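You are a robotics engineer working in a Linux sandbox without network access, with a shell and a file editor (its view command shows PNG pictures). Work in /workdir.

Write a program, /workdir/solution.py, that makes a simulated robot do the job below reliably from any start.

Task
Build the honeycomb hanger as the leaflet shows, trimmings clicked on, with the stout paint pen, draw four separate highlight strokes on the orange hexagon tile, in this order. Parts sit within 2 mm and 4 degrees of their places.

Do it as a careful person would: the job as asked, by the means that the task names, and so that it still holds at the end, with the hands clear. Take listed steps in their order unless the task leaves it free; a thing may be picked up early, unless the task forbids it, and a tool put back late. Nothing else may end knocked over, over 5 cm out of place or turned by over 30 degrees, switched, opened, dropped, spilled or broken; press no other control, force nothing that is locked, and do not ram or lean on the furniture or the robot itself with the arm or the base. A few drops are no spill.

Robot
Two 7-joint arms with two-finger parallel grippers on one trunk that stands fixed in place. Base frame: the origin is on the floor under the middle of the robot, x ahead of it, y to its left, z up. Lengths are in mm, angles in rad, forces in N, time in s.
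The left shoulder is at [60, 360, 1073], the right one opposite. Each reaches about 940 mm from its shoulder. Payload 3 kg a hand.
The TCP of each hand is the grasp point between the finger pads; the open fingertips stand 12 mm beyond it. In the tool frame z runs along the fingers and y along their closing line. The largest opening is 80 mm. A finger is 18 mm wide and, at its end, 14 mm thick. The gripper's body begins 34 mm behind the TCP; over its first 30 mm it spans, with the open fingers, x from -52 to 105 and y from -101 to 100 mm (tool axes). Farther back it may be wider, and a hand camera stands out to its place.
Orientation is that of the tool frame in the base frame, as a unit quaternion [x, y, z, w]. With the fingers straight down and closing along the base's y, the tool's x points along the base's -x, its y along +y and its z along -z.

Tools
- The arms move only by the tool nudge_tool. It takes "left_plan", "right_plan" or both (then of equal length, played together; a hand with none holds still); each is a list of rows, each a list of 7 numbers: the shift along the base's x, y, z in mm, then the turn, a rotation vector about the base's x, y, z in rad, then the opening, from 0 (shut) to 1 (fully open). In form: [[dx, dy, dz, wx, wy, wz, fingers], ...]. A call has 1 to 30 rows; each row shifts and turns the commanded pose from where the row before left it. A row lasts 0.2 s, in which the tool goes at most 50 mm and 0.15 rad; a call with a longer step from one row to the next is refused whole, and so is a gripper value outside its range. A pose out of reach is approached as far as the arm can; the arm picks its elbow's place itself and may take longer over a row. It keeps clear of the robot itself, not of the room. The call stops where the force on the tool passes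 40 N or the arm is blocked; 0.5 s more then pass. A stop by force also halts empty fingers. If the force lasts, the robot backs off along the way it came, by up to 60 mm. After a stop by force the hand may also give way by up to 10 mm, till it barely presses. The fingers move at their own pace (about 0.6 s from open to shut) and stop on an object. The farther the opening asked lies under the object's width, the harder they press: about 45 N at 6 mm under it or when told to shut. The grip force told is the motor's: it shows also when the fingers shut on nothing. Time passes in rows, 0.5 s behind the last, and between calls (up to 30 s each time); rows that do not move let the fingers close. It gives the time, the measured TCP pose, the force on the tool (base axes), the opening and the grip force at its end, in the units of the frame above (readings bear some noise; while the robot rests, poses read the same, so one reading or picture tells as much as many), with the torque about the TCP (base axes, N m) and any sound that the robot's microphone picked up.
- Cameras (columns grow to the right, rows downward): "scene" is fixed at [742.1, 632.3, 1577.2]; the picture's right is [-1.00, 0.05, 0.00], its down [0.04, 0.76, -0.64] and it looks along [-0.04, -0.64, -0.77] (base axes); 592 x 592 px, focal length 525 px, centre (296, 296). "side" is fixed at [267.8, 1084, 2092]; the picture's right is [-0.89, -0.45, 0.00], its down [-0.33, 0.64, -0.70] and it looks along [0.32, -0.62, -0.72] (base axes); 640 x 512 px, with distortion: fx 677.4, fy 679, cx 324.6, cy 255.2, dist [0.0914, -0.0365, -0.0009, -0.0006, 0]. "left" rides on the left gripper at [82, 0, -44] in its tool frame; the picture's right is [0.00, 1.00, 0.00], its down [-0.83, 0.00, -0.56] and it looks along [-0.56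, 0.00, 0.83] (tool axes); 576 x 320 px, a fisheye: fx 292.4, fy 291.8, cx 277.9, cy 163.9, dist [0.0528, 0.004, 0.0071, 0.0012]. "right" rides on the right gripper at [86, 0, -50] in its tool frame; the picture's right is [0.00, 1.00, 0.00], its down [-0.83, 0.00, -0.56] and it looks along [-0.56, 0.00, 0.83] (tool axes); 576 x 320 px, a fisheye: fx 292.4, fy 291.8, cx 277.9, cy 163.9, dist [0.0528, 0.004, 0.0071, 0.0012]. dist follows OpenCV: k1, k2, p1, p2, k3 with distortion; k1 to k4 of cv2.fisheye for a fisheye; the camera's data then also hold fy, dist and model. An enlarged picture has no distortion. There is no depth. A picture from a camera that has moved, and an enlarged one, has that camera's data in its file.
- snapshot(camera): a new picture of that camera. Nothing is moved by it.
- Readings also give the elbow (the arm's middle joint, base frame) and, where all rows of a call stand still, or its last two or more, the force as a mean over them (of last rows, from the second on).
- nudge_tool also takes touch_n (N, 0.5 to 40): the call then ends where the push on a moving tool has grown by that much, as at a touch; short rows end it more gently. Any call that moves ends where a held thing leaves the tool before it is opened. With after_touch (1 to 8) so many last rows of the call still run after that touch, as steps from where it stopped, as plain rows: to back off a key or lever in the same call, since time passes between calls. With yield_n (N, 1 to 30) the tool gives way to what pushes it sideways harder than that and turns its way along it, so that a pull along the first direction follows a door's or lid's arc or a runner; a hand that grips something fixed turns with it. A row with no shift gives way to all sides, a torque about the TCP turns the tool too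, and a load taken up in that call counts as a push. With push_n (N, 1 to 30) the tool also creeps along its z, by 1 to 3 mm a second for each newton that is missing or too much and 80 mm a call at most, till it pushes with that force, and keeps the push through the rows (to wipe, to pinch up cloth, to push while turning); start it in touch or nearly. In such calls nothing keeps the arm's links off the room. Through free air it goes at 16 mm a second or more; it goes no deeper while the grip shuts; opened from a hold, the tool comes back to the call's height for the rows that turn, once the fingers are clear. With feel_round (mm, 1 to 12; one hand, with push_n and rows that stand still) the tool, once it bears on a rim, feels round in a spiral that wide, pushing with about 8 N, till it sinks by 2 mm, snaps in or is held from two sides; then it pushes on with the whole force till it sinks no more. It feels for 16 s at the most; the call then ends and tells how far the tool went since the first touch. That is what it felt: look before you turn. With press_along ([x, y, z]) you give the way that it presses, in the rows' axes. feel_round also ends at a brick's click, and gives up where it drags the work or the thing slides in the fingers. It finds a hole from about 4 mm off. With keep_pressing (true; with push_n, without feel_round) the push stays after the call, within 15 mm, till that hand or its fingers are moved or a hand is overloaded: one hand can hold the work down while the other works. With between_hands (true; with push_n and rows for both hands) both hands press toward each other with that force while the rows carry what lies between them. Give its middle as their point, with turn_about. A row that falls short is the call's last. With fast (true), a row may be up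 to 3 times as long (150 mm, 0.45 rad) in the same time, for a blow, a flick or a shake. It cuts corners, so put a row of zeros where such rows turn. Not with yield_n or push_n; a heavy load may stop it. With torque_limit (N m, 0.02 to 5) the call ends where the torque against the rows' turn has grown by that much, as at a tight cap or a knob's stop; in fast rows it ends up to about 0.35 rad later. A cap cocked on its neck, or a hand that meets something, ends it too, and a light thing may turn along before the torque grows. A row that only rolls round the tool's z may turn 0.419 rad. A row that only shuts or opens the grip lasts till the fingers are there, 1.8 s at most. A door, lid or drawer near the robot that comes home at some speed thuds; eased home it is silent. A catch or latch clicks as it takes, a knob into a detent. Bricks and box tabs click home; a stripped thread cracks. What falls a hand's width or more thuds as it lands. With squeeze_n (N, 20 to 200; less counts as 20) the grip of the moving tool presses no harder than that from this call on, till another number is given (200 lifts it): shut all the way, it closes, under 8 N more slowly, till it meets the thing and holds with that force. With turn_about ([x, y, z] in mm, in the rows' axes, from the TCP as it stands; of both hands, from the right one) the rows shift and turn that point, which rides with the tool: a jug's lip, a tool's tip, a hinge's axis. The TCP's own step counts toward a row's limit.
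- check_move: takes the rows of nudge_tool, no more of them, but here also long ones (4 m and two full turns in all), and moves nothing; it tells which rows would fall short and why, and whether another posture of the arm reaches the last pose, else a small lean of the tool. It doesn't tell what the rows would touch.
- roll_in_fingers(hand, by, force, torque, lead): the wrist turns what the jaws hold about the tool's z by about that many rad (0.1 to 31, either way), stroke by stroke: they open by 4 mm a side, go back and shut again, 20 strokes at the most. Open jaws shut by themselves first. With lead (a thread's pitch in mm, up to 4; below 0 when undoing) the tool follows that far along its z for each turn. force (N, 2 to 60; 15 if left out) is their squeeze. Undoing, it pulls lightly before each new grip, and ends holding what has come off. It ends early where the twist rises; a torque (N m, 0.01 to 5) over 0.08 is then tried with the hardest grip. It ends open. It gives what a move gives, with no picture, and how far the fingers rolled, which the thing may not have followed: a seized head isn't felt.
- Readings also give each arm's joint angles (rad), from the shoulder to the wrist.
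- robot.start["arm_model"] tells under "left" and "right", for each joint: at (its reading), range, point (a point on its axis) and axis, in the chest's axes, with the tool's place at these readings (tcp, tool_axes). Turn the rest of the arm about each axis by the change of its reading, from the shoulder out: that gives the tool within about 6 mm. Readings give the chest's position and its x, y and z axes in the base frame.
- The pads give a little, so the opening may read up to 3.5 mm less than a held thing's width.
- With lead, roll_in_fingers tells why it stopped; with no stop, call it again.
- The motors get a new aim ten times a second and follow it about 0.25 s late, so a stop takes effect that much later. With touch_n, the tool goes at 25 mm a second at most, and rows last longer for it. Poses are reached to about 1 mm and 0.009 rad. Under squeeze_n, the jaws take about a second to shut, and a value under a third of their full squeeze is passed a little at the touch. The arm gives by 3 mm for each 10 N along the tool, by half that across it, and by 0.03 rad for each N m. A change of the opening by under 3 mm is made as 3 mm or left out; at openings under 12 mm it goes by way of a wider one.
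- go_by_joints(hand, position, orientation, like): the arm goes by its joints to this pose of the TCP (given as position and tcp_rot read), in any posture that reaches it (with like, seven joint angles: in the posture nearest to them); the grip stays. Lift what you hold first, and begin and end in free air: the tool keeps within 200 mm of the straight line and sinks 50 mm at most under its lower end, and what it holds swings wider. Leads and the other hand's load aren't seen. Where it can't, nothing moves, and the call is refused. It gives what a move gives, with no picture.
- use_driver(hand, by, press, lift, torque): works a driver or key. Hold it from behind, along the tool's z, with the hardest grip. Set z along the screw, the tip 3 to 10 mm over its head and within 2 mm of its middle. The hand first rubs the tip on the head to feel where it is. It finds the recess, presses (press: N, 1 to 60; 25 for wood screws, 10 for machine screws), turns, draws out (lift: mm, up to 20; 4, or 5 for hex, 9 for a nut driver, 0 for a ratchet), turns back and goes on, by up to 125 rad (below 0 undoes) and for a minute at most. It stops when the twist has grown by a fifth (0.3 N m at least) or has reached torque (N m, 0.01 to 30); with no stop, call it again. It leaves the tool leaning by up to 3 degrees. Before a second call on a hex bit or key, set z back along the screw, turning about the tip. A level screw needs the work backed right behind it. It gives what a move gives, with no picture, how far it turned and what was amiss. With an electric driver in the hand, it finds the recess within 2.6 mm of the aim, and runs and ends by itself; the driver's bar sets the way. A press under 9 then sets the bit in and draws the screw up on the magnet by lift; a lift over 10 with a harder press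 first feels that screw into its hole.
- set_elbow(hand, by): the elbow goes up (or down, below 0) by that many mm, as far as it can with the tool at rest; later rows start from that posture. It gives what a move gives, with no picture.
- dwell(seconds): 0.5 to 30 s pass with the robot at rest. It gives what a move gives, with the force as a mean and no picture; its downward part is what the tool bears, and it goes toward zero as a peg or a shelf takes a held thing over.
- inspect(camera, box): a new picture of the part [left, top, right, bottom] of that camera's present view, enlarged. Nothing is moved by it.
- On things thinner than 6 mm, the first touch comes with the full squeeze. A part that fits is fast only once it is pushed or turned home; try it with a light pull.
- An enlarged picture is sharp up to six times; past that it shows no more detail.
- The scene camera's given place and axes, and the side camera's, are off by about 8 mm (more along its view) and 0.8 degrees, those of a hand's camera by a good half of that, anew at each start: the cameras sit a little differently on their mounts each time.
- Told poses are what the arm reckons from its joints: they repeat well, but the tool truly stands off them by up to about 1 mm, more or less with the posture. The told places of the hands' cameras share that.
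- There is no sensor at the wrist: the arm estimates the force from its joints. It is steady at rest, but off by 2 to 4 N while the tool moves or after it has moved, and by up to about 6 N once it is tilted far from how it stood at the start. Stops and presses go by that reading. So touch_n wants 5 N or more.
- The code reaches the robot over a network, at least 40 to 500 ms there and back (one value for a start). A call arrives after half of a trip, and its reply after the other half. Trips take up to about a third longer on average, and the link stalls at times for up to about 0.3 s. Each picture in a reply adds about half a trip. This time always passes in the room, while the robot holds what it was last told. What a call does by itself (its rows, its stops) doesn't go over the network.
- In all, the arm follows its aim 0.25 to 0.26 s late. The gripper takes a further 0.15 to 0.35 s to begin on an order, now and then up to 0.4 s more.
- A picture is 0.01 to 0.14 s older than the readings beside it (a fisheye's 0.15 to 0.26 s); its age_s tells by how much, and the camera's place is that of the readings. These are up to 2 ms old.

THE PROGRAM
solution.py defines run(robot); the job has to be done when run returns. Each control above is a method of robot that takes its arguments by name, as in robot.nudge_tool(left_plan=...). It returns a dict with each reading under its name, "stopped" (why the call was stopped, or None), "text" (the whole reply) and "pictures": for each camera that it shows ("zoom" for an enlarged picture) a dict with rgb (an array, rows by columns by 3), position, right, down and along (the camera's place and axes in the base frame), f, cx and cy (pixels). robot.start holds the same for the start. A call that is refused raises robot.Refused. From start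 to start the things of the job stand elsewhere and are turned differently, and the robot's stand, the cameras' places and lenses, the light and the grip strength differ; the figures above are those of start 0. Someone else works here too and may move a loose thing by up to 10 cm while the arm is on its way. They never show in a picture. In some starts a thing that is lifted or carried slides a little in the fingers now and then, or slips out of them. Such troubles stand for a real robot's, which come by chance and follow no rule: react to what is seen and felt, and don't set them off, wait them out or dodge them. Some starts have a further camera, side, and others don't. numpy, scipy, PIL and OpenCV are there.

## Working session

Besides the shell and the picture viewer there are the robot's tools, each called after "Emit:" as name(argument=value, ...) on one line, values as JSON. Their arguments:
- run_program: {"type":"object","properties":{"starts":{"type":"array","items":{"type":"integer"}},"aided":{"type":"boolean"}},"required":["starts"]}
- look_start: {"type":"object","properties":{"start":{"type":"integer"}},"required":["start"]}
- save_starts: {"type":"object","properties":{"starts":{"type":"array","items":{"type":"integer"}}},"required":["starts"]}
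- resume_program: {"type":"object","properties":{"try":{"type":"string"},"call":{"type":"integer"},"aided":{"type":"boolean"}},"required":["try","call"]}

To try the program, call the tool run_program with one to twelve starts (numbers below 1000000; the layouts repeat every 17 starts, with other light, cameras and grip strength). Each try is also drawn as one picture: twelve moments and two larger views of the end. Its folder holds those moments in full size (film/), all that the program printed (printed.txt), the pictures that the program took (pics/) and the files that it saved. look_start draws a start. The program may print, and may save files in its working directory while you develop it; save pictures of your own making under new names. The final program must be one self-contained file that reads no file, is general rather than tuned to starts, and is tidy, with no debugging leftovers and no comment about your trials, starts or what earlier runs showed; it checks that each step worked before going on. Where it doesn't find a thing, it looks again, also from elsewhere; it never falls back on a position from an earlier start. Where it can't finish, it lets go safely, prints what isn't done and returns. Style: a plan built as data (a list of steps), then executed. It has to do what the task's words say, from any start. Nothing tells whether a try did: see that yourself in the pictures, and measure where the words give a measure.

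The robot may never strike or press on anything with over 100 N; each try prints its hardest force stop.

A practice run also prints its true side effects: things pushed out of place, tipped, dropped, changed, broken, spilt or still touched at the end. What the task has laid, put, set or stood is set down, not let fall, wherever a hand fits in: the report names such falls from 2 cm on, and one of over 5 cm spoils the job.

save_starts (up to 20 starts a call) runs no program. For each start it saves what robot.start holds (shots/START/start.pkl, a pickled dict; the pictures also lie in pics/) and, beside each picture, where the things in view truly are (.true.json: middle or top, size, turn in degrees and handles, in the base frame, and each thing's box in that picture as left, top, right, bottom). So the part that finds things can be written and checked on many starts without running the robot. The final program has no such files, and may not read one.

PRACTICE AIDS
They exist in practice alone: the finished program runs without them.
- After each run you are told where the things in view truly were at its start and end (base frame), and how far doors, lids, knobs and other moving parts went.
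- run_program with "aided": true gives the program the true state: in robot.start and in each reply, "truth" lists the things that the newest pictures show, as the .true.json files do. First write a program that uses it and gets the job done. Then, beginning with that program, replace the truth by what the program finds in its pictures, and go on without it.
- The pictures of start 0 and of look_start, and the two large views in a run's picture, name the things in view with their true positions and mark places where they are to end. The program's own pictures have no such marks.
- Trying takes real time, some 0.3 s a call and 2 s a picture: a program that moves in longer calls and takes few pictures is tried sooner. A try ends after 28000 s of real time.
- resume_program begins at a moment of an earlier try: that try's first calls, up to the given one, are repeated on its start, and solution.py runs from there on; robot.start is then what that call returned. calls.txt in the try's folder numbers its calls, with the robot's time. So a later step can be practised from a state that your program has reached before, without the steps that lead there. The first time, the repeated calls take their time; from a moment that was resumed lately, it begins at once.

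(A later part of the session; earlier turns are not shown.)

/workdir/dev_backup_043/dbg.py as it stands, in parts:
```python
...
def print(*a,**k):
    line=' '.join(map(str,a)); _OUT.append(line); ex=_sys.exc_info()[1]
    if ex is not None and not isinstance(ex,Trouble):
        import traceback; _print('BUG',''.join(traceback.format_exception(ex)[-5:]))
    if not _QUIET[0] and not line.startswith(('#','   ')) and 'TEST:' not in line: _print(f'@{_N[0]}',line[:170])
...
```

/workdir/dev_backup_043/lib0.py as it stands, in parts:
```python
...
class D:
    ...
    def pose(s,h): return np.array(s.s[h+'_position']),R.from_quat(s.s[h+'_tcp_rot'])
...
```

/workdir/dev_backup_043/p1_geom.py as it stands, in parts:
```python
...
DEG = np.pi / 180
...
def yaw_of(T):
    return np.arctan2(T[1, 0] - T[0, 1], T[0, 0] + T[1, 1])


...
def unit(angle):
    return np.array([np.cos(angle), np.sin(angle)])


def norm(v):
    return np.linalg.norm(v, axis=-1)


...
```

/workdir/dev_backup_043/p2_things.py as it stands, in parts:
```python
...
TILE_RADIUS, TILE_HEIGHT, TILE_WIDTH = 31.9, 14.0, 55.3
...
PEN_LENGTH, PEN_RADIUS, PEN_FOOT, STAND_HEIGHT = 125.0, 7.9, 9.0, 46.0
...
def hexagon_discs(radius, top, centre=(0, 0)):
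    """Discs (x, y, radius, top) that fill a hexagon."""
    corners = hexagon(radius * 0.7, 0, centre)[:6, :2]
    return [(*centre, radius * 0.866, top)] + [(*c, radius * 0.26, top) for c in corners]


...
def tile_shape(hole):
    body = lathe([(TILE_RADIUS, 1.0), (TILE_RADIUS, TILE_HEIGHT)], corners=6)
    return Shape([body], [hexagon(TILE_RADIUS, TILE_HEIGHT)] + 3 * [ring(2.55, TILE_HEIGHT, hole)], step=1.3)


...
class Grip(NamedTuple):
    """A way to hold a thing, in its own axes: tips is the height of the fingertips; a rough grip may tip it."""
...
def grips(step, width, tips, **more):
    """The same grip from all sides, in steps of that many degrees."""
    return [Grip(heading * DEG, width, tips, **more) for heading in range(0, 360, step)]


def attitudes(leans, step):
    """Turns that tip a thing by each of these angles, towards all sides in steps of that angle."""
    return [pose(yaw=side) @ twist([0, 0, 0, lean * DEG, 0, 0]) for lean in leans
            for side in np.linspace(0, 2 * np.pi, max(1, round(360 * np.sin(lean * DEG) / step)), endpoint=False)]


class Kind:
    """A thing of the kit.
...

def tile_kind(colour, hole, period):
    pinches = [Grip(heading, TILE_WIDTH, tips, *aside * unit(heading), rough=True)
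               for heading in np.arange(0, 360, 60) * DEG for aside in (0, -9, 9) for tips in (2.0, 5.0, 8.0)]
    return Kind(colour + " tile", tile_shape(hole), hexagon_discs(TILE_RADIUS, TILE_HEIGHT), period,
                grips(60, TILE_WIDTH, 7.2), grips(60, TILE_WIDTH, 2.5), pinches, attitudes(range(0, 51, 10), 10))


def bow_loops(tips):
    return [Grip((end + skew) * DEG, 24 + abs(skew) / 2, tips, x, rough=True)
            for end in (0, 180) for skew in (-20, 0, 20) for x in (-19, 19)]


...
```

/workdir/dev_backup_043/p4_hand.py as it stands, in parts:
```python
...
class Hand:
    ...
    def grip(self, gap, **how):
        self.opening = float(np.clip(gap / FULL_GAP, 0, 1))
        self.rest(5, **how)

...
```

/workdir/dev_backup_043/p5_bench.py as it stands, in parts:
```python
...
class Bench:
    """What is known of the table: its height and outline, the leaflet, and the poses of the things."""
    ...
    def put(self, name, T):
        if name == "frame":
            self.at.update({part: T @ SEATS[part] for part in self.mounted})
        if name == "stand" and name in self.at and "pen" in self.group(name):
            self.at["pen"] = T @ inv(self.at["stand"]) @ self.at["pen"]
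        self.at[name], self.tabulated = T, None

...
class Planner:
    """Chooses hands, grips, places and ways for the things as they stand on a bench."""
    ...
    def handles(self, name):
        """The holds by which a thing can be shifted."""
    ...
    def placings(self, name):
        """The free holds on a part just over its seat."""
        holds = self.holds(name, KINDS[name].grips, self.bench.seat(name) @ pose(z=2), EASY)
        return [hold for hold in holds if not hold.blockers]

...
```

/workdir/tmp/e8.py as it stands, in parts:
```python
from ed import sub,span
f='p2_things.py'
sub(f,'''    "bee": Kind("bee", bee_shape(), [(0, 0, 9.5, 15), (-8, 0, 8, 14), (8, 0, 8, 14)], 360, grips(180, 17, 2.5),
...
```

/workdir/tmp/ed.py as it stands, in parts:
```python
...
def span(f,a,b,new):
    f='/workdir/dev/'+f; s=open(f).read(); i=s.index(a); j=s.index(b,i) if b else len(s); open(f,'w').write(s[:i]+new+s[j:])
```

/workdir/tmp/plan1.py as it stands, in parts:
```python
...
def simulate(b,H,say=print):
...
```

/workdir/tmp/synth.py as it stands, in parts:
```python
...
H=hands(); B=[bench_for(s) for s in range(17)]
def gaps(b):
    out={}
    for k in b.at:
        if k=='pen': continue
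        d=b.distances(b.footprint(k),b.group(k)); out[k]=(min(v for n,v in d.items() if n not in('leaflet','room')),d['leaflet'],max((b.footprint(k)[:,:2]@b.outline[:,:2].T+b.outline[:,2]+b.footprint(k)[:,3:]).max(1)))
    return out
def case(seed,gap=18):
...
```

```bash
cd /workdir/tmp && cat > synth1.py <<'E'
from synth import *
for seed in map(int,sys.argv[1:]):
    b=case(seed); print('==',seed,{k:(*T[:2,3].round().astype(int).tolist(),round(yaw_of(T)/DEG)) for k,T in b.at.items() if k!='pen'}, 'leaflet',b.leaflet[0][:2,3].round(),round(yaw_of(b.leaflet[0])/DEG),round(b.leaflet[1]))
    try: simulate(b,H)
    except Trouble as e:
        k=str(e).split()[-1]; print(e,gaps(b).get(k)); P=Planner(H,b)
        if k in b.at: print(' handles',collections.Counter(tuple(sorted(h.blockers)) for h in P.handles(k)).most_common(6),'placings',[(h.hand.side,round(h.grip.heading/DEG)) for h in P.placings(k)][:6], 'dist',[round(norm(b.at[k][:2,3]-h.shoulder[:2])) for h in H])
E
OMP_NUM_THREADS=1 python3 synth1.py 108 155 > o0.txt & OMP_NUM_THREADS=1 python3 synth1.py 157 194 > o1.txt; wait; cat o0.txt o1.txt; cat s0.txt s1.txt | awk '{print $NF+0}' | sort -n | tail -8 | tr '\n' ' '
```

```text
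== 108 {'frame': (878, 182, -54), 'stand': (707, -399, 142), 'orange': (928, 384, 12), 'white': (736, 400, -100), 'teal': (770, -467, 36), 'bow': (725, 154, -47), 'sunflower': (798, -306, 11), 'bee': (625, 249, -53), 'bead': (671, 231, -51)} leaflet [1018.   78.] -18 217
    bow[l h-46 t0 lift0] (725,154)->(735,275) turn 0
    frame[l h-53 t12 lift0] (878,181)->(695,60) turn 0
stuck at orange (np.float64(135.67272190870491), np.float64(142.51863574294018), np.float64(-31.76917116053833))
 handles [(('room',), 2)] placings [('right', 120), ('left', 300), ('right', 60), ('left', 60), ('left', 240), ('right', 240)] dist [869, 1144]
== 155 {'frame': (767, -105, 52), 'stand': (720, -285, -33), 'orange': (732, 345, -33), 'white': (659, 242, 160), 'teal': (742, -441, -175), 'bow': (932, -323, 74), 'sunflower': (814, -301, 103), 'bee': (628, -114, 37), 'bead': (739, 243, 134)} leaflet [900. -18.] 0 207
    frame[r h51 t0 lift0] (767,-105)->(695,0) turn 0
      carry teal high 92
    sunflower[r h-58 t-12 lift30] (814,-301)->(710,125) turn -90
stuck at bow (np.float64(164.76954692818921), np.float64(59.341097068059696), np.float64(-228.50004245203945))
 handles [(('leaflet', 'pen'), 3), (('leaflet', 'pen', 'stand'), 1)] placings [('right', 0), ('left', 180), ('left', 0)] dist [1107, 873]
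== 157 {'frame': (755, 81, -110), 'stand': (817, -373, 79), 'orange': (806, 322, -106), 'white': (714, 288, 2), 'teal': (813, -459, -162), 'bow': (688, -80, 62), 'sunflower': (628, -170, -154), 'bee': (631, 147, -140), 'bead': (693, 170, 29)} leaflet [1018.   78.] -18 217
    frame[l h-49 t0 lift0] (754,81)->(725,80) turn 0
    teal[r h77 t12 lift0] (813,-458)->(785,-450) turn 0
    stand[r h38 t0 lift0] (816,-372)->(794,-339) turn 0
    stand[r h38 t0 lift0] (794,-339)->(772,-306) turn 0
    stand[r h58 t0 lift0] (772,-306)->(750,-273) turn 0
    stand[r h58 t0 lift0] (750,-273)->(727,-239) turn 0
    stand[r h58 t0 lift0] (727,-239)->(705,-184) turn 0
loop at teal (np.float64(211.60768287757483), np.float64(317.9424327231805), np.float64(-152.1186913779762))
 handles [((), 31)] placings [('left', 0), ('left', 120), ('left', 300), ('left', 180)] dist [1087, 731]
== 194 {'frame': (799, 16, -70), 'stand': (861, -328, 171), 'orange': (933, 322, -74), 'white': (706, 350, 156), 'teal': (934, -395, -164), 'bow': (710, -134, -108), 'sunflower': (679, 183, 155), 'bee': (589, 354, -18), 'bead': (730, 298, 95)} leaflet [1012.  -18.] 1 225
    frame[l h-129 t0 lift0] (798,16)->(665,20) turn 0
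    orange[l h165 t-37 lift0] (932,322)->(810,400) turn 0
stuck at teal (np.float64(30.145226611171722), np.float64(112.44593841643687), np.float64(-166.37510998600507))
 handles [] placings [('left', 0), ('right', 180), ('right', 120), ('left', 300), ('left', 120)] dist [1155, 875]
19 21 22 30 32 48 71 72 
```

```bash
cd /workdir/tmp && cat > reach.py <<'E'
from synth import *
b0=B[5]
for k in ['white','bead','sunflower','bee','bow','stand','frame']:
  for side,h in ((0,H[0]),):
    out=[]
    for yaw in range(0,180,15):
        for d in range(930,780,-5):
            b=Bench(740); b.outline,b.sides=b0.outline,[-2000,2000]; b.leaflet=(pose(2000,0,740),10); T=pose(h.shoulder[0]+d,h.shoulder[1],740,yaw*DEG); b.put(k,T)
            if k=='stand': b.put('pen',T@pose(z=PEN_FOOT))
            if any(not x.blockers for x in Planner(H[:1],b).handles(k)): break
        out.append(d)
    print(k,out)
for b in B:
    for k in b.at:
        d=min(norm(b.at[k][:2,3]-h.shoulder[:2]) for h in H)
        if d>845 and k!='frame': print(k,round(d),b.at[k][:2,3].round(),len([x for x in Planner(H,b).handles(k)]),end='; ')
print([np.round(b.sides).tolist() for b in B])
E
python3 reach.py
```

```text
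white [880, 880, 870, 880, 880, 880, 870, 880, 880, 880, 870, 880]
bead [880, 880, 880, 880, 880, 880, 880, 880, 880, 880, 880, 880]
sunflower [880, 880, 880, 880, 880, 880, 880, 880, 880, 880, 880, 880]
bee [880, 880, 880, 880, 880, 880, 880, 880, 880, 880, 880, 880]
bow [900, 900, 895, 890, 880, 880, 880, 880, 880, 880, 895, 900]
stand [905, 905, 900, 905, 905, 905, 900, 905, 905, 905, 900, 905]
frame [905, 910, 905, 895, 875, 870, 855, 870, 875, 895, 905, 910]
bow 864 [ 922. -311.] 16; white 856 [892. 159.] 3; orange 852 [911. 321.] 4; sunflower 849 [862. -81.] 16; bee 864 [924. 377.] 8; bow 864 [ 914. -231.] 13; bow 887 [900. -76.] 2; teal 855 [ 884. -133.] 3; bow 846 [ 886. -182.] 20; [[-710.0, 445.0], [-638.0, 545.0], [-644.0, 545.0], [-703.0, 455.0], [-638.0, 541.0], [-704.0, 459.0], [-639.0, 550.0], [-642.0, 547.0], [-719.0, 458.0], [-697.0, 494.0], [-710.0, 446.0], [-643.0, 547.0], [-687.0, 500.0], [-633.0, 546.0], [-692.0, 487.0], [-648.0, 532.0], [-643.0, 539.0]]
```

```bash
cd /workdir && python3 tmp/plan1.py | grep -v "^    [0-9.]*s$" > tmp/plan_before.txt; python3 - <<'E'
import sys; sys.path.insert(0,'tmp')
from ed import *
span('p2_things.py','def tile_kind(','def bow_loops','''def tile_kind(colour, hole, period):
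    def pinches(offsets, heights):
        return [Grip(heading, TILE_WIDTH, tips, *aside * unit(heading), rough=True)
                for heading in np.arange(0, 360, 60) * DEG for aside in offsets for tips in heights]

    return Kind(colour + " tile", tile_shape(hole), hexagon_discs(TILE_RADIUS, TILE_HEIGHT), period,
                grips(60, TILE_WIDTH, 7.2), grips(60, TILE_WIDTH, 2.5) + pinches([12], [2.5]),
                pinches((0, -9, 9), (2.0, 5.0, 8.0)), attitudes(range(0, 51, 10), 10))


''')
E
cd tmp; python3 plan1.py | grep -v "^    [0-9.]*s$" > plan_after.txt; diff plan_before.txt plan_after.txt; python3 reach.py | head -1;  OMP_NUM_THREADS=1 python3 synth1.py 108 194; cat ../dev/p3b_chart.py
```

```text
white [890, 890, 880, 890, 890, 890, 880, 890, 890, 890, 880, 890]
== 108 {'frame': (878, 182, -54), 'stand': (707, -399, 142), 'orange': (928, 384, 12), 'white': (736, 400, -100), 'teal': (770, -467, 36), 'bow': (725, 154, -47), 'sunflower': (798, -306, 11), 'bee': (625, 249, -53), 'bead': (671, 231, -51)} leaflet [1018.   78.] -18 217
    bow[l h-46 t0 lift0] (725,154)->(735,275) turn 0
    frame[l h-53 t12 lift0] (878,181)->(695,60) turn 0
stuck at orange (np.float64(135.67272190870491), np.float64(142.51863574294018), np.float64(-31.76917116053833))
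 handles [(('room',), 5)] placings [('right', 120), ('left', 300), ('right', 60), ('left', 60), ('left', 240), ('right', 240)] dist [869, 1144]
== 194 {'frame': (799, 16, -70), 'stand': (861, -328, 171), 'orange': (933, 322, -74), 'white': (706, 350, 156), 'teal': (934, -395, -164), 'bow': (710, -134, -108), 'sunflower': (679, 183, 155), 'bee': (589, 354, -18), 'bead': (730, 298, 95)} leaflet [1012.  -18.] 1 225
    frame[l h-129 t0 lift0] (798,16)->(665,20) turn 0
    orange[l h165 t-29 ROUGH lift0] (932,322)->(810,325) turn 0
stuck at teal (np.float64(30.145226611171722), np.float64(112.44593841643687), np.float64(-166.37510998600507))
 handles [] placings [('left', 0), ('right', 180), ('right', 120), ('left', 300), ('left', 120)] dist [1155, 875]


# Colours against the table's: logarithms of red to green, green to blue, and brightness.
PALETTE = {"table": (0, 0, 0), "shade": (0.02, 0.02, -0.45), "white": (0.1, 0.12, 0.28), "black": (0.1, 0.13, -0.9),
           "teal": (-0.22, 0.06, -0.15), "orange": (0.37, 0.75, -0.15), "yellow": (0.3, 1.15, -0.3),
           "red": (0.95, 0.3, -0.65), "brown": (0.42, 0.37, -0.75), "tan": (0.26, 0.39, -0.12)}

# What a thing shows from above: (colours, from radius, to radius, least and usual share of that ring).
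GROUND = "table shade"
MARKS = {
    "frame": [("brown", 0, 60, 0.5, 0.95)],
    "orange": [("orange", 0, 30, 0.25, 0.6), ("orange tan white", 0, 30, 0.5, 0.9)],
    "white": [("white", 0, 30, 0.4, 0.9), (GROUND, 40, 46, 0.2, 0.5)],
    "teal": [("teal", 0, 30, 0.4, 0.95)],
    "bead": [("red", 0, 8, 0.3, 0.85)],
    "sunflower": [("yellow orange", 9, 17, 0.4, 0.8), ("brown red", 0, 6, 0.3, 0.8)],
    "bee": [("yellow orange tan", 0, 16, 0.05, 0.2), ("black", 0, 16, 0.0, 0.04), ("white", 0, 12, 0.05, 0.2),
            (GROUND, 21, 28, 0.8, 0.97), ("table", 18, 28, 0.4, 0.75)],
    "bow": [("black", 10, 28, 0.02, 0.1), ("orange tan brown", 0, 8, 0.4, 0.85),
            ("black white shade", 14, 28, 0.25, 0.5), (GROUND + " black white", 14, 40, 0.8, 0.93)],
    "stand": [("tan", 0, 32, 0.4, 0.9)],
}
# All the colours of a thing, its most telling ones, and the least share of it that these cover from any side.
TINTS = {
    "frame": ("brown tan", "brown", 0.1),
    "orange": ("orange tan white yellow", "orange", 0.2),
    "white": ("white", "white", 0.2),
    "teal": ("teal", "teal", 0.2),
    "bead": ("red brown", "red", 0.2),
    "sunflower": ("yellow orange brown red", "yellow orange", 0.2),
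    "bee": ("yellow orange tan black white", "yellow orange tan", 0.12),
    "bow": ("black white orange tan brown", "black", 0.08),
    "stand": ("tan brown", "tan", 0.2),
    "pen": ("black white", "black", 0.1),
}


def nearest_colours(tone):
    """The palette's entries for logarithms of red, green and blue against the table's."""
    colour = tone @ np.array([[1, -1, 0], [0, 1, -1], [1 / 3, 1 / 3, 1 / 3]], np.float32).T
    weights = np.float32([1, 0.7, 0.4])
    return np.argmin([np.square((colour - np.float32(entry)) * weights).sum(-1) for entry in PALETTE.values()], axis=0)


def among(colours, names):
    return np.isin(colours, [list(PALETTE).index(name) for name in names.split()])


def tinted(view, table_tone, name, T):
    """Whether a view shows a thing's telling colours where it would be at that pose."""
    mask = np.zeros(view.rgb.shape[:2], np.uint8)
    cv2.fillConvexPoly(mask, cv2.convexHull(view.pixels(apply(T, KINDS[name].shape.points)).astype(np.int32)), 1)
    _, telling, least = TINTS[name]
    return np.sum(among(nearest_colours(np.log(view.rgb[mask > 0] + 8.0) - table_tone), telling)) > least * mask.sum()


def largest(mask):
    """The largest connected part of a mask."""
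    labels, _ = ndimage.label(mask)
    return labels == 1 + np.argmax(np.bincount(labels.ravel(), minlength=2)[1:])


def filled(mask):
    """The convex hull of a mask."""
    hull = np.zeros(mask.shape, np.uint8)
    if mask.any():
        cv2.fillConvexPoly(hull, cv2.convexHull(cv2.findNonZero(mask.astype(np.uint8))), 1)
    return hull > 0


class Chart:
    """A wide view laid flat on the table: the bare table, the leaflet, and the colours of the rest."""

    CELL = 1.5

    def __init__(self, view, height):
        self.view = view
        heading = stance_of(view.tool)[3]
        self.origin = pose(*view.camera[:2, 3], height, heading) @ pose(-120, -420)
        ahead, across = np.meshgrid(np.arange(0, 720, self.CELL), np.arange(0, 840, self.CELL), indexing="ij")
        self.points = apply(self.origin, np.dstack([ahead, across, 0 * ahead]))
        size, coarse = ahead.shape[::-1], self.points[::4, ::4]
        seen = view.shows(coarse.reshape(-1, 3)).reshape(coarse.shape[:2])
        seen = ndimage.minimum_filter(cv2.resize(seen.astype(np.uint8), size, interpolation=cv2.INTER_NEAREST), 9) > 0
        rgb = view.sample(view.rgb, view.pixels(self.points)).astype(np.float32)
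        tone = np.log(cv2.GaussianBlur(rgb, (0, 0), 0.7) + 8)
        slope = sum(np.square(cv2.Sobel(tone, cv2.CV_32F, *order, scale=1 / 8)).sum(2) for order in ((1, 0), (0, 1)))
        self.bare = largest(seen & (cv2.GaussianBlur(np.sqrt(slope), (0, 0), 1.5) < 0.022))
        self.table_tone = np.median(tone[self.bare], axis=0)
        weight = self.bare[::4, ::4].astype(np.float32) + 1e-4
        known = np.where(self.bare[..., None], tone, self.table_tone)[::4, ::4]
        table = cv2.GaussianBlur(known * weight[..., None], (0, 0), 7) / cv2.GaussianBlur(weight, (0, 0), 7)[..., None]
        self.colour = np.where(seen, nearest_colours(tone - cv2.resize(table, size)), -1)
        self.colour[~filled(self.bare)] = -1
        self.paper = self.find_paper(ahead)
        self.colour[filled(self.paper)] = -1

    def find_paper(self, ahead):
        """The white of the leaflet: patches that are larger than any part, or far off and cut by the view's edge."""
        paper = cv2.GaussianBlur(among(self.colour, "white").astype(np.float32), (0, 0), 3) > 0.6
        labels, _ = ndimage.label((self.colour >= 0) & ~self.bare)
        for k, cut in enumerate(ndimage.find_objects(labels), 1):
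            mine = labels[cut] == k
            around = tuple(slice(max(0, c.start - 1), c.stop + 1) for c in cut)
            big = (paper[cut] & mine).sum() * self.CELL ** 2 > 4500
            cut_off = np.any(self.colour[around][ndimage.binary_dilation(labels[around] == k)] < 0)
            if not (big or cut_off and ahead[cut].max() > 520):
                paper[cut] &= ~mine
        return paper & ~self.bare

    def share(self, mask, inner, outer):
        """For each cell, the share of the ring round it that the mask covers."""
        steps = np.arange(-int(outer / self.CELL), int(outer / self.CELL) + 1) * self.CELL
        radius = np.hypot(steps, steps[:, None])
        kernel = ((radius >= inner) & (radius <= outer)).astype(np.float32)
        return cv2.filter2D(mask.astype(np.float32), -1, kernel / kernel.sum())

    def behind(self, discs):
        """The cells that upright cylinders (x, y, lowest z, radius, highest z) hide."""
        mask = np.zeros(self.colour.shape, np.uint8)
        for x, y, low, radius, high in discs:
            pixels = self.view.pixels(lathe([(radius + 4, low), (radius + 4, high)], centre=(x, y)))
            shadow = apply(inv(self.origin), self.view.on_plane(pixels, self.origin[2, 3]))
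            cv2.fillConvexPoly(mask, cv2.convexHull((shadow[:, 1::-1] / self.CELL).astype(np.int32)), 1)
        return mask > 0

    def peak(self, score):
        best = np.unravel_index(cv2.GaussianBlur(score.astype(np.float32), (0, 0), 2).argmax(), score.shape)
        return self.points[best], score[best]

    def spot(self, name, covered):
        """Where a thing shows best, lying by itself outside the covered discs, and how well (1 at best)."""
        score = np.ones(self.colour.shape, np.float32)
        for x, y, radius in covered:
            score[norm(self.points[..., :2] - (x, y)) < radius] = 0
        for colours, inner, outer, least, usual in MARKS[name]:
            score *= np.clip((self.share(among(self.colour, colours), inner, outer) - least) / (usual - least), 0, 1)
        return self.peak(score)

    def strays(self, name, riders, known, near):
        """The places, the likeliest first, that show colours of a thing which the known things don't account for."""
        odd = among(self.colour, " ".join(TINTS[part][0] for part in {name, *riders}))
        for other, T in known.items():
            odd &= ~(self.behind(KINDS[other].discs(T)) & among(self.colour, TINTS[other][0]))
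        _, telling, least = TINTS[name]
        radius = max(KINDS[name].radius, KINDS[name].height / 4)
        told = self.share(odd & among(self.colour, telling), 0, radius)
        score = self.share(odd, 0, radius) * np.clip(told / least, 0.2, 1)
        score /= 1 + (norm(self.points[..., :2] - near[:2]) / 200) ** 2
        for _ in range(3):
            point, best = self.peak(score)
            if best > 0.03:
                yield point
            score[norm(self.points[..., :2] - point[:2]) < radius + 12] = 0
```

```bash
cd /workdir && wc -l dev/*.py solution.py && cat dev/build.sh && cat dev/drops.txt | wc -c
```

```text
   168 dev/dbg.py
    75 dev/efit.py
    37 dev/lib0.py
   140 dev/p1_geom.py
   262 dev/p2_things.py
   132 dev/p3_vision.py
   154 dev/p3b_chart.py
   196 dev/p4_hand.py
   462 dev/p5_bench.py
   216 dev/p6_scout.py
   535 dev/p7_job.py
    42 dev/x_data.py
    40 dev/x_phys1.py
    12 dev/x_phys2.py
    17 dev/x_survey.py
    40 dev/x_t.py
  2262 solution.py
  4790 total
#!/bin/bash
# usage: build.sh [extra files]
cd /workdir; cat dev/p[0-9]*_*.py "$@" | sed "s/@DROPS@/$(cat dev/drops.txt)/" > solution.py; python3 -c "import time;t=time.time();import solution;print('built',time.time()-t)"
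0
```

```bash
cd /workdir && cat dev/p1_geom.py dev/p2_things.py
```

```text
"""Builds the honeycomb hanger and draws four highlight strokes on its orange tile.

Lengths are in mm, angles in rad.  A pose is a 4 x 4 matrix in the base frame.
"""
import copy
import functools
import itertools
import operator
from typing import Callable, NamedTuple

import cv2
import numpy as np
from scipy import ndimage
from scipy.spatial import ConvexHull
from scipy.spatial.distance import cdist
from scipy.spatial.transform import Rotation

DEG = np.pi / 180


class Trouble(Exception):
    """A step did not work out; the text says why."""


# --------------------------------------------------------------------------- poses

def pose(x=0.0, y=0.0, z=0.0, yaw=0.0):
    c, s = np.cos(yaw), np.sin(yaw)
    return np.array([[c, -s, 0, x], [s, c, 0, y], [0, 0, 1, z], [0, 0, 0, 1.0]])


def twist(six):
    """The pose with this shift and rotation vector."""
    T = np.eye(4)
    T[:3, :3] = cv2.Rodrigues(np.asarray(six[3:6], float))[0]
    T[:3, 3] = six[:3]
    return T


def inv(T):
    out = np.eye(4)
    out[:3, :3] = T[:3, :3].T
    out[:3, 3] = -T[:3, :3].T @ T[:3, 3]
    return out


def apply(T, points):
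    return np.asarray(points, float) @ T[:3, :3].T + T[:3, 3]


def yaw_of(T):
    return np.arctan2(T[1, 0] - T[0, 1], T[0, 0] + T[1, 1])


def levelled(T):
    return pose(*T[:3, 3], yaw_of(T))


def lean_of(T):
    return np.arccos(np.clip(T[2, 2], -1, 1))


def wrap(angle, period=2 * np.pi):
    return (angle + period / 2) % period - period / 2


def unit(angle):
    return np.array([np.cos(angle), np.sin(angle)])


def norm(v):
    return np.linalg.norm(v, axis=-1)


# --------------------------------------------------------------------------- shapes

def ring(radius, z, centre=(0, 0), corners=32, narrow=1.0):
    """A closed polygon at height z with a corner on the x axis."""
    a = np.linspace(0, 2 * np.pi, corners + 1)
    return np.c_[centre[0] + radius * np.cos(a), centre[1] + narrow * radius * np.sin(a), np.full(len(a), z)]


def lathe(profile, **how):
    return np.vstack([ring(radius, z, **how) for radius, z in profile])


def box(xs, ys, zs):
    return np.array(list(itertools.product(xs, ys, zs)), float)


class Solid:
    """A convex body."""

    def __init__(self, points):
        self.hull = ConvexHull(points)
        self.points = np.asarray(points, float)
        self.planes = np.unique(self.hull.equations.round(5), axis=0)

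    def outline(self, eye):
        """The edges that bound it as seen from the eye, as pairs of points."""
        front = self.hull.equations @ np.r_[eye, 1] > 0
        facet, k = np.nonzero(front[:, None] & ~front[self.hull.neighbors])
        corners = self.hull.simplices
        return self.points[np.c_[corners[facet, (k + 1) % 3], corners[facet, (k + 2) % 3]]]

    def hides(self, eye, points, grow=-0.2):
        start = self.planes @ np.r_[eye, 1] - grow
        slope = (points - eye) @ self.planes[:, :3].T
        at = -start / np.where(abs(slope) < 1e-9, 1e-9, slope)
        enter = np.where(slope < 0, at, 0).max(1)
        leave = np.where(slope >= 0, at, 1).min(1)
        return enter < leave


class Shape:
    """What a thing looks like: bodies with an outline, lines on it, and bodies that only hide."""

    def __init__(self, bodies=(), lines=(), hiders=(), step=1.0):
        self.bodies = [Solid(b) for b in bodies]
        self.solids = self.bodies + [Solid(b) for b in hiders]
        self.lines = [np.stack([line[:-1], line[1:]], 1) for line in map(np.asarray, lines)]
        self.points = np.vstack([solid.points for solid in self.solids] + [line[:, 0] for line in self.lines])
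        self.step = step

    def hides(self, eye, points, grow=-0.2):
        return np.any([solid.hides(eye, points, grow) for solid in self.solids], axis=0)

    def edges(self, eye, sparse=1.0):
        """Points on the edges that the eye sees, and the edges' directions there."""
        pieces = np.concatenate(self.lines + [body.outline(eye) for body in self.bodies])
        span = pieces[:, 1] - pieces[:, 0]
        length = norm(span)
        end = np.cumsum(length)
        at = np.arange(self.step / 2, end[-1], self.step * sparse)
        k = np.searchsorted(end, at)
        along = span[k] / length[k, None]
        points = pieces[k, 1] - along * (end[k] - at)[:, None]
        seen = ~self.hides(eye, points)
        return points[seen], along[seen]


# --------------------------------------------------------------------------- the kit

TILE_RADIUS, TILE_HEIGHT, TILE_WIDTH = 31.9, 14.0, 55.3
HANGING_HOLE = (0.0, 22.0)
CELLS = {"orange": (0.0, -34.0), "teal": (-58.9, 0.0), "white": (58.9, 0.0), "top": (0.0, 34.0)}
POCKETS = ("orange", "teal", "white")
LOBE_RADIUS, POCKET_RADIUS = 42.0, 32.5
FLOOR, RIM, DECK, PEG_TOP = 6.0, 11.0, 20.0, 26.0
BORE = 2.1                              # the radius of the hole under a trimming
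PEGS = {"bead": (0.0, -12.0), "bee": CELLS["teal"], "sunflower": CELLS["white"], "bow": (0.0, 44.0)}
SEATS = {**{name: pose(*CELLS[name], FLOOR) for name in POCKETS},
         **{name: pose(*peg, DECK) for name, peg in PEGS.items()}}
FINGERTIP, FINGER_WIDTH, FULL_GAP = 12.0, 18.0, 80.0
BITE = 5.0                              # how far the fingertips reach below the place that they pinch
TILT_RANGE = (-44 * DEG, 20 * DEG)      # beyond it the hand's body or its camera would meet the table
PEN_LENGTH, PEN_RADIUS, PEN_FOOT, STAND_HEIGHT = 125.0, 7.9, 9.0, 46.0


def hexagon(radius, z, centre=(0, 0)):
    return ring(radius, z, centre, corners=6)


def hexagon_discs(radius, top, centre=(0, 0)):
    """Discs (x, y, radius, top) that fill a hexagon."""
    corners = hexagon(radius * 0.7, 0, centre)[:6, :2]
    return [(*centre, radius * 0.866, top)] + [(*c, radius * 0.26, top) for c in corners]


@functools.lru_cache
def frame_shape(mounted=frozenset()):
    """The frame with these parts on it."""
    lines, hiders = [ring(9, DECK + 0.35, PEGS["bow"])], []
    bodies = [lathe([(1.95, RIM), (1.95, PEG_TOP - 2.2), (1.2, PEG_TOP - 1)], centre=peg, corners=16)
              for name, peg in PEGS.items() if name not in mounted]
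    bodies.append(lathe([(9, RIM), (9, DECK + 0.35)], centre=PEGS["bow"]))
    for name, centre in CELLS.items():
        hiders.append(lathe([(LOBE_RADIUS, 0.5), (LOBE_RADIUS, RIM)], centre=centre, corners=6))
        for z in (0.5, RIM):
            corners = hexagon(LOBE_RADIUS, z, centre)
            for side in np.stack([corners[:-1], corners[1:]], 1):
                if np.sum(norm(np.array(list(CELLS.values())) - side.mean(0)[:2]) < LOBE_RADIUS) == 1:
                    lines.append(side * 0.88 + side[::-1] * 0.12)
        if name in mounted:
            bodies.append(lathe([(TILE_RADIUS, RIM + 0.3), (TILE_RADIUS, DECK)], centre=centre, corners=6))
        elif name in POCKETS:
            lines.append(hexagon(POCKET_RADIUS, RIM, centre))
    return Shape(bodies, lines, hiders, step=2.0)


def tile_shape(hole):
    body = lathe([(TILE_RADIUS, 1.0), (TILE_RADIUS, TILE_HEIGHT)], corners=6)
    return Shape([body], [hexagon(TILE_RADIUS, TILE_HEIGHT)] + 3 * [ring(2.55, TILE_HEIGHT, hole)], step=1.3)


def bead_shape():
    lines = [ring(7.5, 10), ring(4, 14), ring(BORE, 0)]
    return Shape([lathe([(6, 0), (7.5, 2), (7.5, 10), (4, 14)])], lines, step=0.5)


def sunflower_shape():
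    radius = np.tile([14.2, 15.7, 16.9, 18, 18.9, 18, 16.9, 15.7], 11)[:81]
    angle = (np.arange(81) / 8 - 0.5) * np.pi / 5
    petals = np.c_[radius * np.cos(angle), radius * np.sin(angle), np.full(81, 3.3)]
    underside = [petals * [1, 1, 0], ring(7.45, 0), ring(BORE, 0)]
    return Shape([lathe([(7.45, 3.3), (7.45, 12.6), (5.4, 15)])], [petals] + underside,
                 [lathe([(19.6, 0), (19.6, 3.1)], corners=16)], step=0.8)


def bee_shape():
    length, width, waist, dome = 15.9, 8.35, 9.1, 4.8
    back = [(length * np.cos(a), waist + dome * np.sin(a)) for a in np.linspace(0, 1.45, 6)]
    arc = np.linspace(0, np.pi, 13)
    lines = 2 * [ring(BORE, 0)]
    for x in (-11.5, -7.4, -3.85, 3.85, 7.15, 10.5):
        size = np.sqrt(1 - (x / length) ** 2)
        lines.append(np.c_[np.full(15, x), np.r_[1, np.cos(arc), -1] * width * size,
                           np.r_[0.5, waist + dome * size * np.sin(arc), 0.5]])
        lines.append(box([x], [-0.9 * width * size, 0.9 * width * size], [0]))
    wing = apply(pose(-1, 4.8, 0, -0.49), lathe([(7.5, 13.3), (7.5, 14.6)], narrow=0.48, corners=24))
    return Shape([lathe([(length, 0)] + back, narrow=width / length), wing, wing * [1, -1, 1]], lines, step=0.8)


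@functools.lru_cache
def bow_shape(narrow=1.0):
    """The bow is soft: a grip across its knot narrows it."""
    x = np.array([9, 13.7, 17.6, 20.9, 25.5, 27.8, 29, 28.2, 25.9])
    z = np.array([10.3, 12.85, 14.5, 14.6, 13.9, 12, 8.5, 5, 2.4])
    half = np.array([7.6, 9.1, 9.95, 10.55, 11.35, 11.8, 12, 11.8, 11.5])
    hems = [np.c_[x, y, z] for y in (half, -half)]
    stripes = [np.c_[x, y + 0 * x, z][4 * (abs(y) > 9):] for y in (-10, -5, 0, 5, 10)]
    checks = [box([x], ys, [z]) for x, z in ((17.6, 14.5), (25.96, 13.5), (28.85, 7.85))
              for ys in ((-9.5, -5.3), (0.3, 4.7))]
    tail = np.c_[[3.5, 16.15, 18.9, 26.75, 15.9], [-10, -35, -27.1, -27.5, -14], np.full(5, 3.8)]
    loop = np.vstack(hems + [box([6], [-3, 3], [7, 9]), box([20], [-10, 10], [1.2])])
    both = [np.array([side, narrow, 1]) for side in (1, -1)]
    lines = [line * side for line in hems + stripes + checks + [tail] for side in both]
    knot = lathe([(8.05, 2), (8.05, 12.4), (5.1, 16.6)], narrow=narrow)
    return Shape([knot], lines + [ring(5.1, 16.6, narrow=narrow)], [loop * side for side in both], step=0.9)


def pen_shape():
    nib = lathe([(0.5, 0), (1, 0.6), (1, 4.5)], corners=12)
    holder = lathe([(1.5, 4.4), (4.7, 14.3), (4.7, 22.5)])
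    neck = lathe([(6.5, 22), (PEN_RADIUS, 23.4), (PEN_RADIUS, 49.2)])
    label = lathe([(7.5, 49), (7.5, 112.2)])
    cap = lathe([(PEN_RADIUS, 112), (PEN_RADIUS, PEN_LENGTH - 1), (7, PEN_LENGTH)])
    rims = [ring(7.7, 49.2), ring(PEN_RADIUS, 112), ring(7, PEN_LENGTH)]
    return Shape([nib, holder, neck, label, cap], rims, step=1.2)


def stand_shape():
    corner = [(24 + 6 * np.cos(a), 24 + 6 * np.sin(a), 0) for a in np.linspace(0, np.pi / 2, 5)]
    rim = np.vstack([apply(pose(yaw=k * np.pi / 2), corner) for k in range(4)] + [corner[:1]])
    top = rim + [0, 0, STAND_HEIGHT]
    return Shape([np.vstack([rim, top])], [top, ring(8.9, STAND_HEIGHT)], step=2.0)


class Grip(NamedTuple):
    """A way to hold a thing, in its own axes: tips is the height of the fingertips; a rough grip may tip it."""

    heading: float
    width: float
    tips: float
    x: float = 0.0
    y: float = 0.0
    tilt: float = 0.0
    rough: bool = False

    def across(self, T):
        """The line along which the fingers close on the thing at this pose."""
        return T[:3, :2] @ unit(self.heading + 90 * DEG)

    def stance(self, T):
        """The hand's stance for this grip on the thing at this pose."""
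        x, y, _ = self.across(T)
        above = FINGERTIP * np.cos(self.tilt) + FINGER_WIDTH / 2 * abs(np.sin(self.tilt)) - BITE
        return np.r_[apply(T, [self.x, self.y, self.tips + BITE]) + [0, 0, above], np.arctan2(-x, y), self.tilt]

    def pitch(self, T):
        """The tilt at which the fingers would point along the thing's own axis."""
        return np.arctan2(-T[:2, 2] @ unit(self.stance(T)[3]), T[2, 2])

    def landing(self, T, goal):
        """The stance that brings the thing from its pose to the goal, as far as the hand can tilt over the table."""
        tilt = self.tilt + wrap(self.pitch(goal) - self.pitch(T))
        tilt = np.clip(tilt, min(TILT_RANGE[0], self.tilt), max(TILT_RANGE[1], self.tilt))
        return self._replace(tilt=tilt).stance(goal)

    def rights(self, T, goal):
        """Whether that landing leaves the thing nearly in the goal's attitude, or tips it as far as a hand can."""
        tipped = self.landing(T, goal)[4] - self.tilt
        return abs(wrap(self.pitch(goal) - self.pitch(T) - tipped)) < 28 * DEG or abs(tipped) > 60 * DEG

    def gap(self):
        """How wide the fingers open for it."""
        return min(self.width + 13, FULL_GAP)


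def grips(step, width, tips, **more):
    """The same grip from all sides, in steps of that many degrees."""
    return [Grip(heading * DEG, width, tips, **more) for heading in range(0, 360, step)]


def attitudes(leans, step):
    """Turns that tip a thing by each of these angles, towards all sides in steps of that angle."""
    return [pose(yaw=side) @ twist([0, 0, 0, lean * DEG, 0, 0]) for lean in leans
            for side in np.linspace(0, 2 * np.pi, max(1, round(360 * np.sin(lean * DEG) / step)), endpoint=False)]


class Kind:
    """A thing of the kit.

    discs: (x, y, radius, top) of upright cylinders that it fills, which reach down by depth at the most.
    period: the turn after which it looks the same (0 if round).  tumbles: the attitudes that it may fall into.
    grips serve to mount it, handles to shift it on the table, and pinches to pick it up after a fall.
    """

    def __init__(self, title, shape, discs, period, grips=(), handles=(), pinches=(), tumbles=(), depth=np.inf):
        self.title, self.shape, self.period, self.tumbles = title, shape, period * DEG, tumbles
        self.grips, self.handles, self.pinches = grips, handles or grips, pinches or handles or grips
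        discs = np.array(discs, float)
        self.radii, self.heads = discs[:, 2], discs[:, [0, 1, 3]]
        self.feet = np.c_[discs[:, :2], np.maximum(discs[:, 3] - depth, 0)]
        self.radius, self.height = max(norm(discs[:, :2]) + self.radii), discs[:, 3].max()
        self.hull = np.vstack([ring(r, z, (x, y), corners=6) for x, y, r, top in discs for z in (0, top)])

    def discs(self, T):
        """Upright cylinders (x, y, lowest z, radius, highest z) that hold it at this pose."""
        feet, heads = apply(T, self.feet), apply(T, self.heads)
        slant = self.radii * np.sin(lean_of(T))
        return np.c_[(feet + heads)[:, :2] / 2, np.minimum(feet, heads)[:, 2] - slant,
                     self.radii + norm((heads - feet)[:, :2]) / 2, np.maximum(feet, heads)[:, 2] + slant]

    def middle(self, T):
        return apply(T, [0, 0, self.height / 2])

    def lowest(self, T):
        return apply(T, self.shape.points)[:, 2].min()


def tile_kind(colour, hole, period):
    def pinches(offsets, heights):
        return [Grip(heading, TILE_WIDTH, tips, *aside * unit(heading), rough=True)
                for heading in np.arange(0, 360, 60) * DEG for aside in offsets for tips in heights]

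    return Kind(colour + " tile", tile_shape(hole), hexagon_discs(TILE_RADIUS, TILE_HEIGHT), period,
                grips(60, TILE_WIDTH, 7.2), grips(60, TILE_WIDTH, 2.5) + pinches([12], [2.5]),
                pinches((0, -9, 9), (2.0, 5.0, 8.0)), attitudes(range(0, 51, 10), 10))


def bow_loops(tips):
    return [Grip((end + skew) * DEG, 24 + abs(skew) / 2, tips, x, rough=True)
            for end in (0, 180) for skew in (-20, 0, 20) for x in (-19, 19)]


def frame_handles(filled):
    """The outer walls of the empty pockets, and the tiles in the others."""
    handles = []
    for name in POCKETS:
        if name in filled:
            handles += grips(60, TILE_WIDTH, RIM + 2, x=CELLS[name][0], y=CELLS[name][1])
            continue
        for out in np.arange(30, 360, 60) * DEG:
            x, y = CELLS[name] + 0.433 * (LOBE_RADIUS + POCKET_RADIUS) * unit(out)
            if np.sum(norm(np.array(list(CELLS.values())) - (x, y)) < LOBE_RADIUS) == 1:
                handles += [Grip(out + side * 90 * DEG, 8.2, FLOOR + 1.8, x, y) for side in (1, -1)]
    return handles


FRAME_DISCS = (sum((hexagon_discs(LOBE_RADIUS, RIM, centre) for centre in CELLS.values()), [])
               + [(*peg, 3, PEG_TOP) for peg in PEGS.values()] + [(*PEGS["bow"], 9, DECK), (0, 88, 22, 9)])
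BOW_DISCS = [(0, 0, 8, 16)] + [(side * x, y, radius, top) for side in (1, -1) for x, y, radius, top in
                               [(18, 0, 11, 15), (24, 7, 6, 15), (24, -7, 6, 15), (10, -17, 7, 4), (18, -27, 9, 4)]]
BOW_HANDLES = grips(180, 16, 5.8) + grips(18, 63, 5.8, rough=True) + bow_loops(5.8)
BEE_TIPS = 4.3                          # keeps its thin wings off the middle of the pads, where they can catch
BEE_ENDS = [grip._replace(width=norm(unit(grip.heading) * (19, 32))) for grip in grips(18, 0, BEE_TIPS, rough=True)]
STAND_DISCS = [(x, y, 15, STAND_HEIGHT) for x in (-17, 0, 17) for y in (-17, 0, 17)]
PEN_TIPS = 92.0
PEN_DISCS = [(0, 0, PEN_RADIUS + 3, top) for top in np.arange(1, 11) * PEN_LENGTH / 10]
PEN_PINCHES = [Grip(side * 90 * DEG, 2 * PEN_RADIUS, PEN_TIPS + 10 * k) for side in (1, -1) for k in range(-7, 3)]
PEN_LYING = pose(z=PEN_RADIUS) @ twist([0, 0, 0, 90 * DEG, 0, 0]) @ pose(z=-PEN_LENGTH / 2)
ANY_WAY_UP = attitudes(range(0, 181, 18), 18)

KINDS = {
    "frame": Kind("frame", frame_shape(), FRAME_DISCS, 360),
    "orange": tile_kind("orange", HANGING_HOLE, 360),
    "white": tile_kind("white", (0, 0), 60),
    "teal": tile_kind("teal", (0, 0), 60),
    "bead": Kind("red bead", bead_shape(), [(0, 0, 7.5, 14)], 0, grips(20, 15, 2.5),
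                 pinches=grips(15, 15, 2.5, rough=True), tumbles=ANY_WAY_UP),
    "sunflower": Kind("sunflower", sunflower_shape(), [(0, 0, 19, 3.3), (0, 0, 7.5, 15)], 36, grips(18, 15, 4.8),
                      pinches=grips(18, 15, 4.8) + grips(18, 37, -3.0, rough=True), tumbles=ANY_WAY_UP),
    "bee": Kind("bee", bee_shape(), [(0, 0, 9.5, 15), (-8, 0, 8, 14), (8, 0, 8, 14)], 360, grips(180, 17, BEE_TIPS),
                grips(180, 17, BEE_TIPS) + BEE_ENDS, tumbles=ANY_WAY_UP),
    "bow": Kind("bow", bow_shape(), BOW_DISCS, 360, grips(180, 16, 5.8), BOW_HANDLES, BOW_HANDLES + bow_loops(10.3),
                attitudes(range(0, 61, 12), 12)),
    "stand": Kind("pen stand", stand_shape(), STAND_DISCS, 90, grips(20, 2 * PEN_RADIUS, PEN_FOOT + PEN_TIPS),
                  pinches=grips(90, 60, 28)),
    "pen": Kind("pen", pen_shape(), PEN_DISCS, 0, grips(20, 2 * PEN_RADIUS, PEN_TIPS), pinches=PEN_PINCHES,
                tumbles=attitudes(range(50, 131, 8), 4), depth=PEN_LENGTH / 10),
}
```

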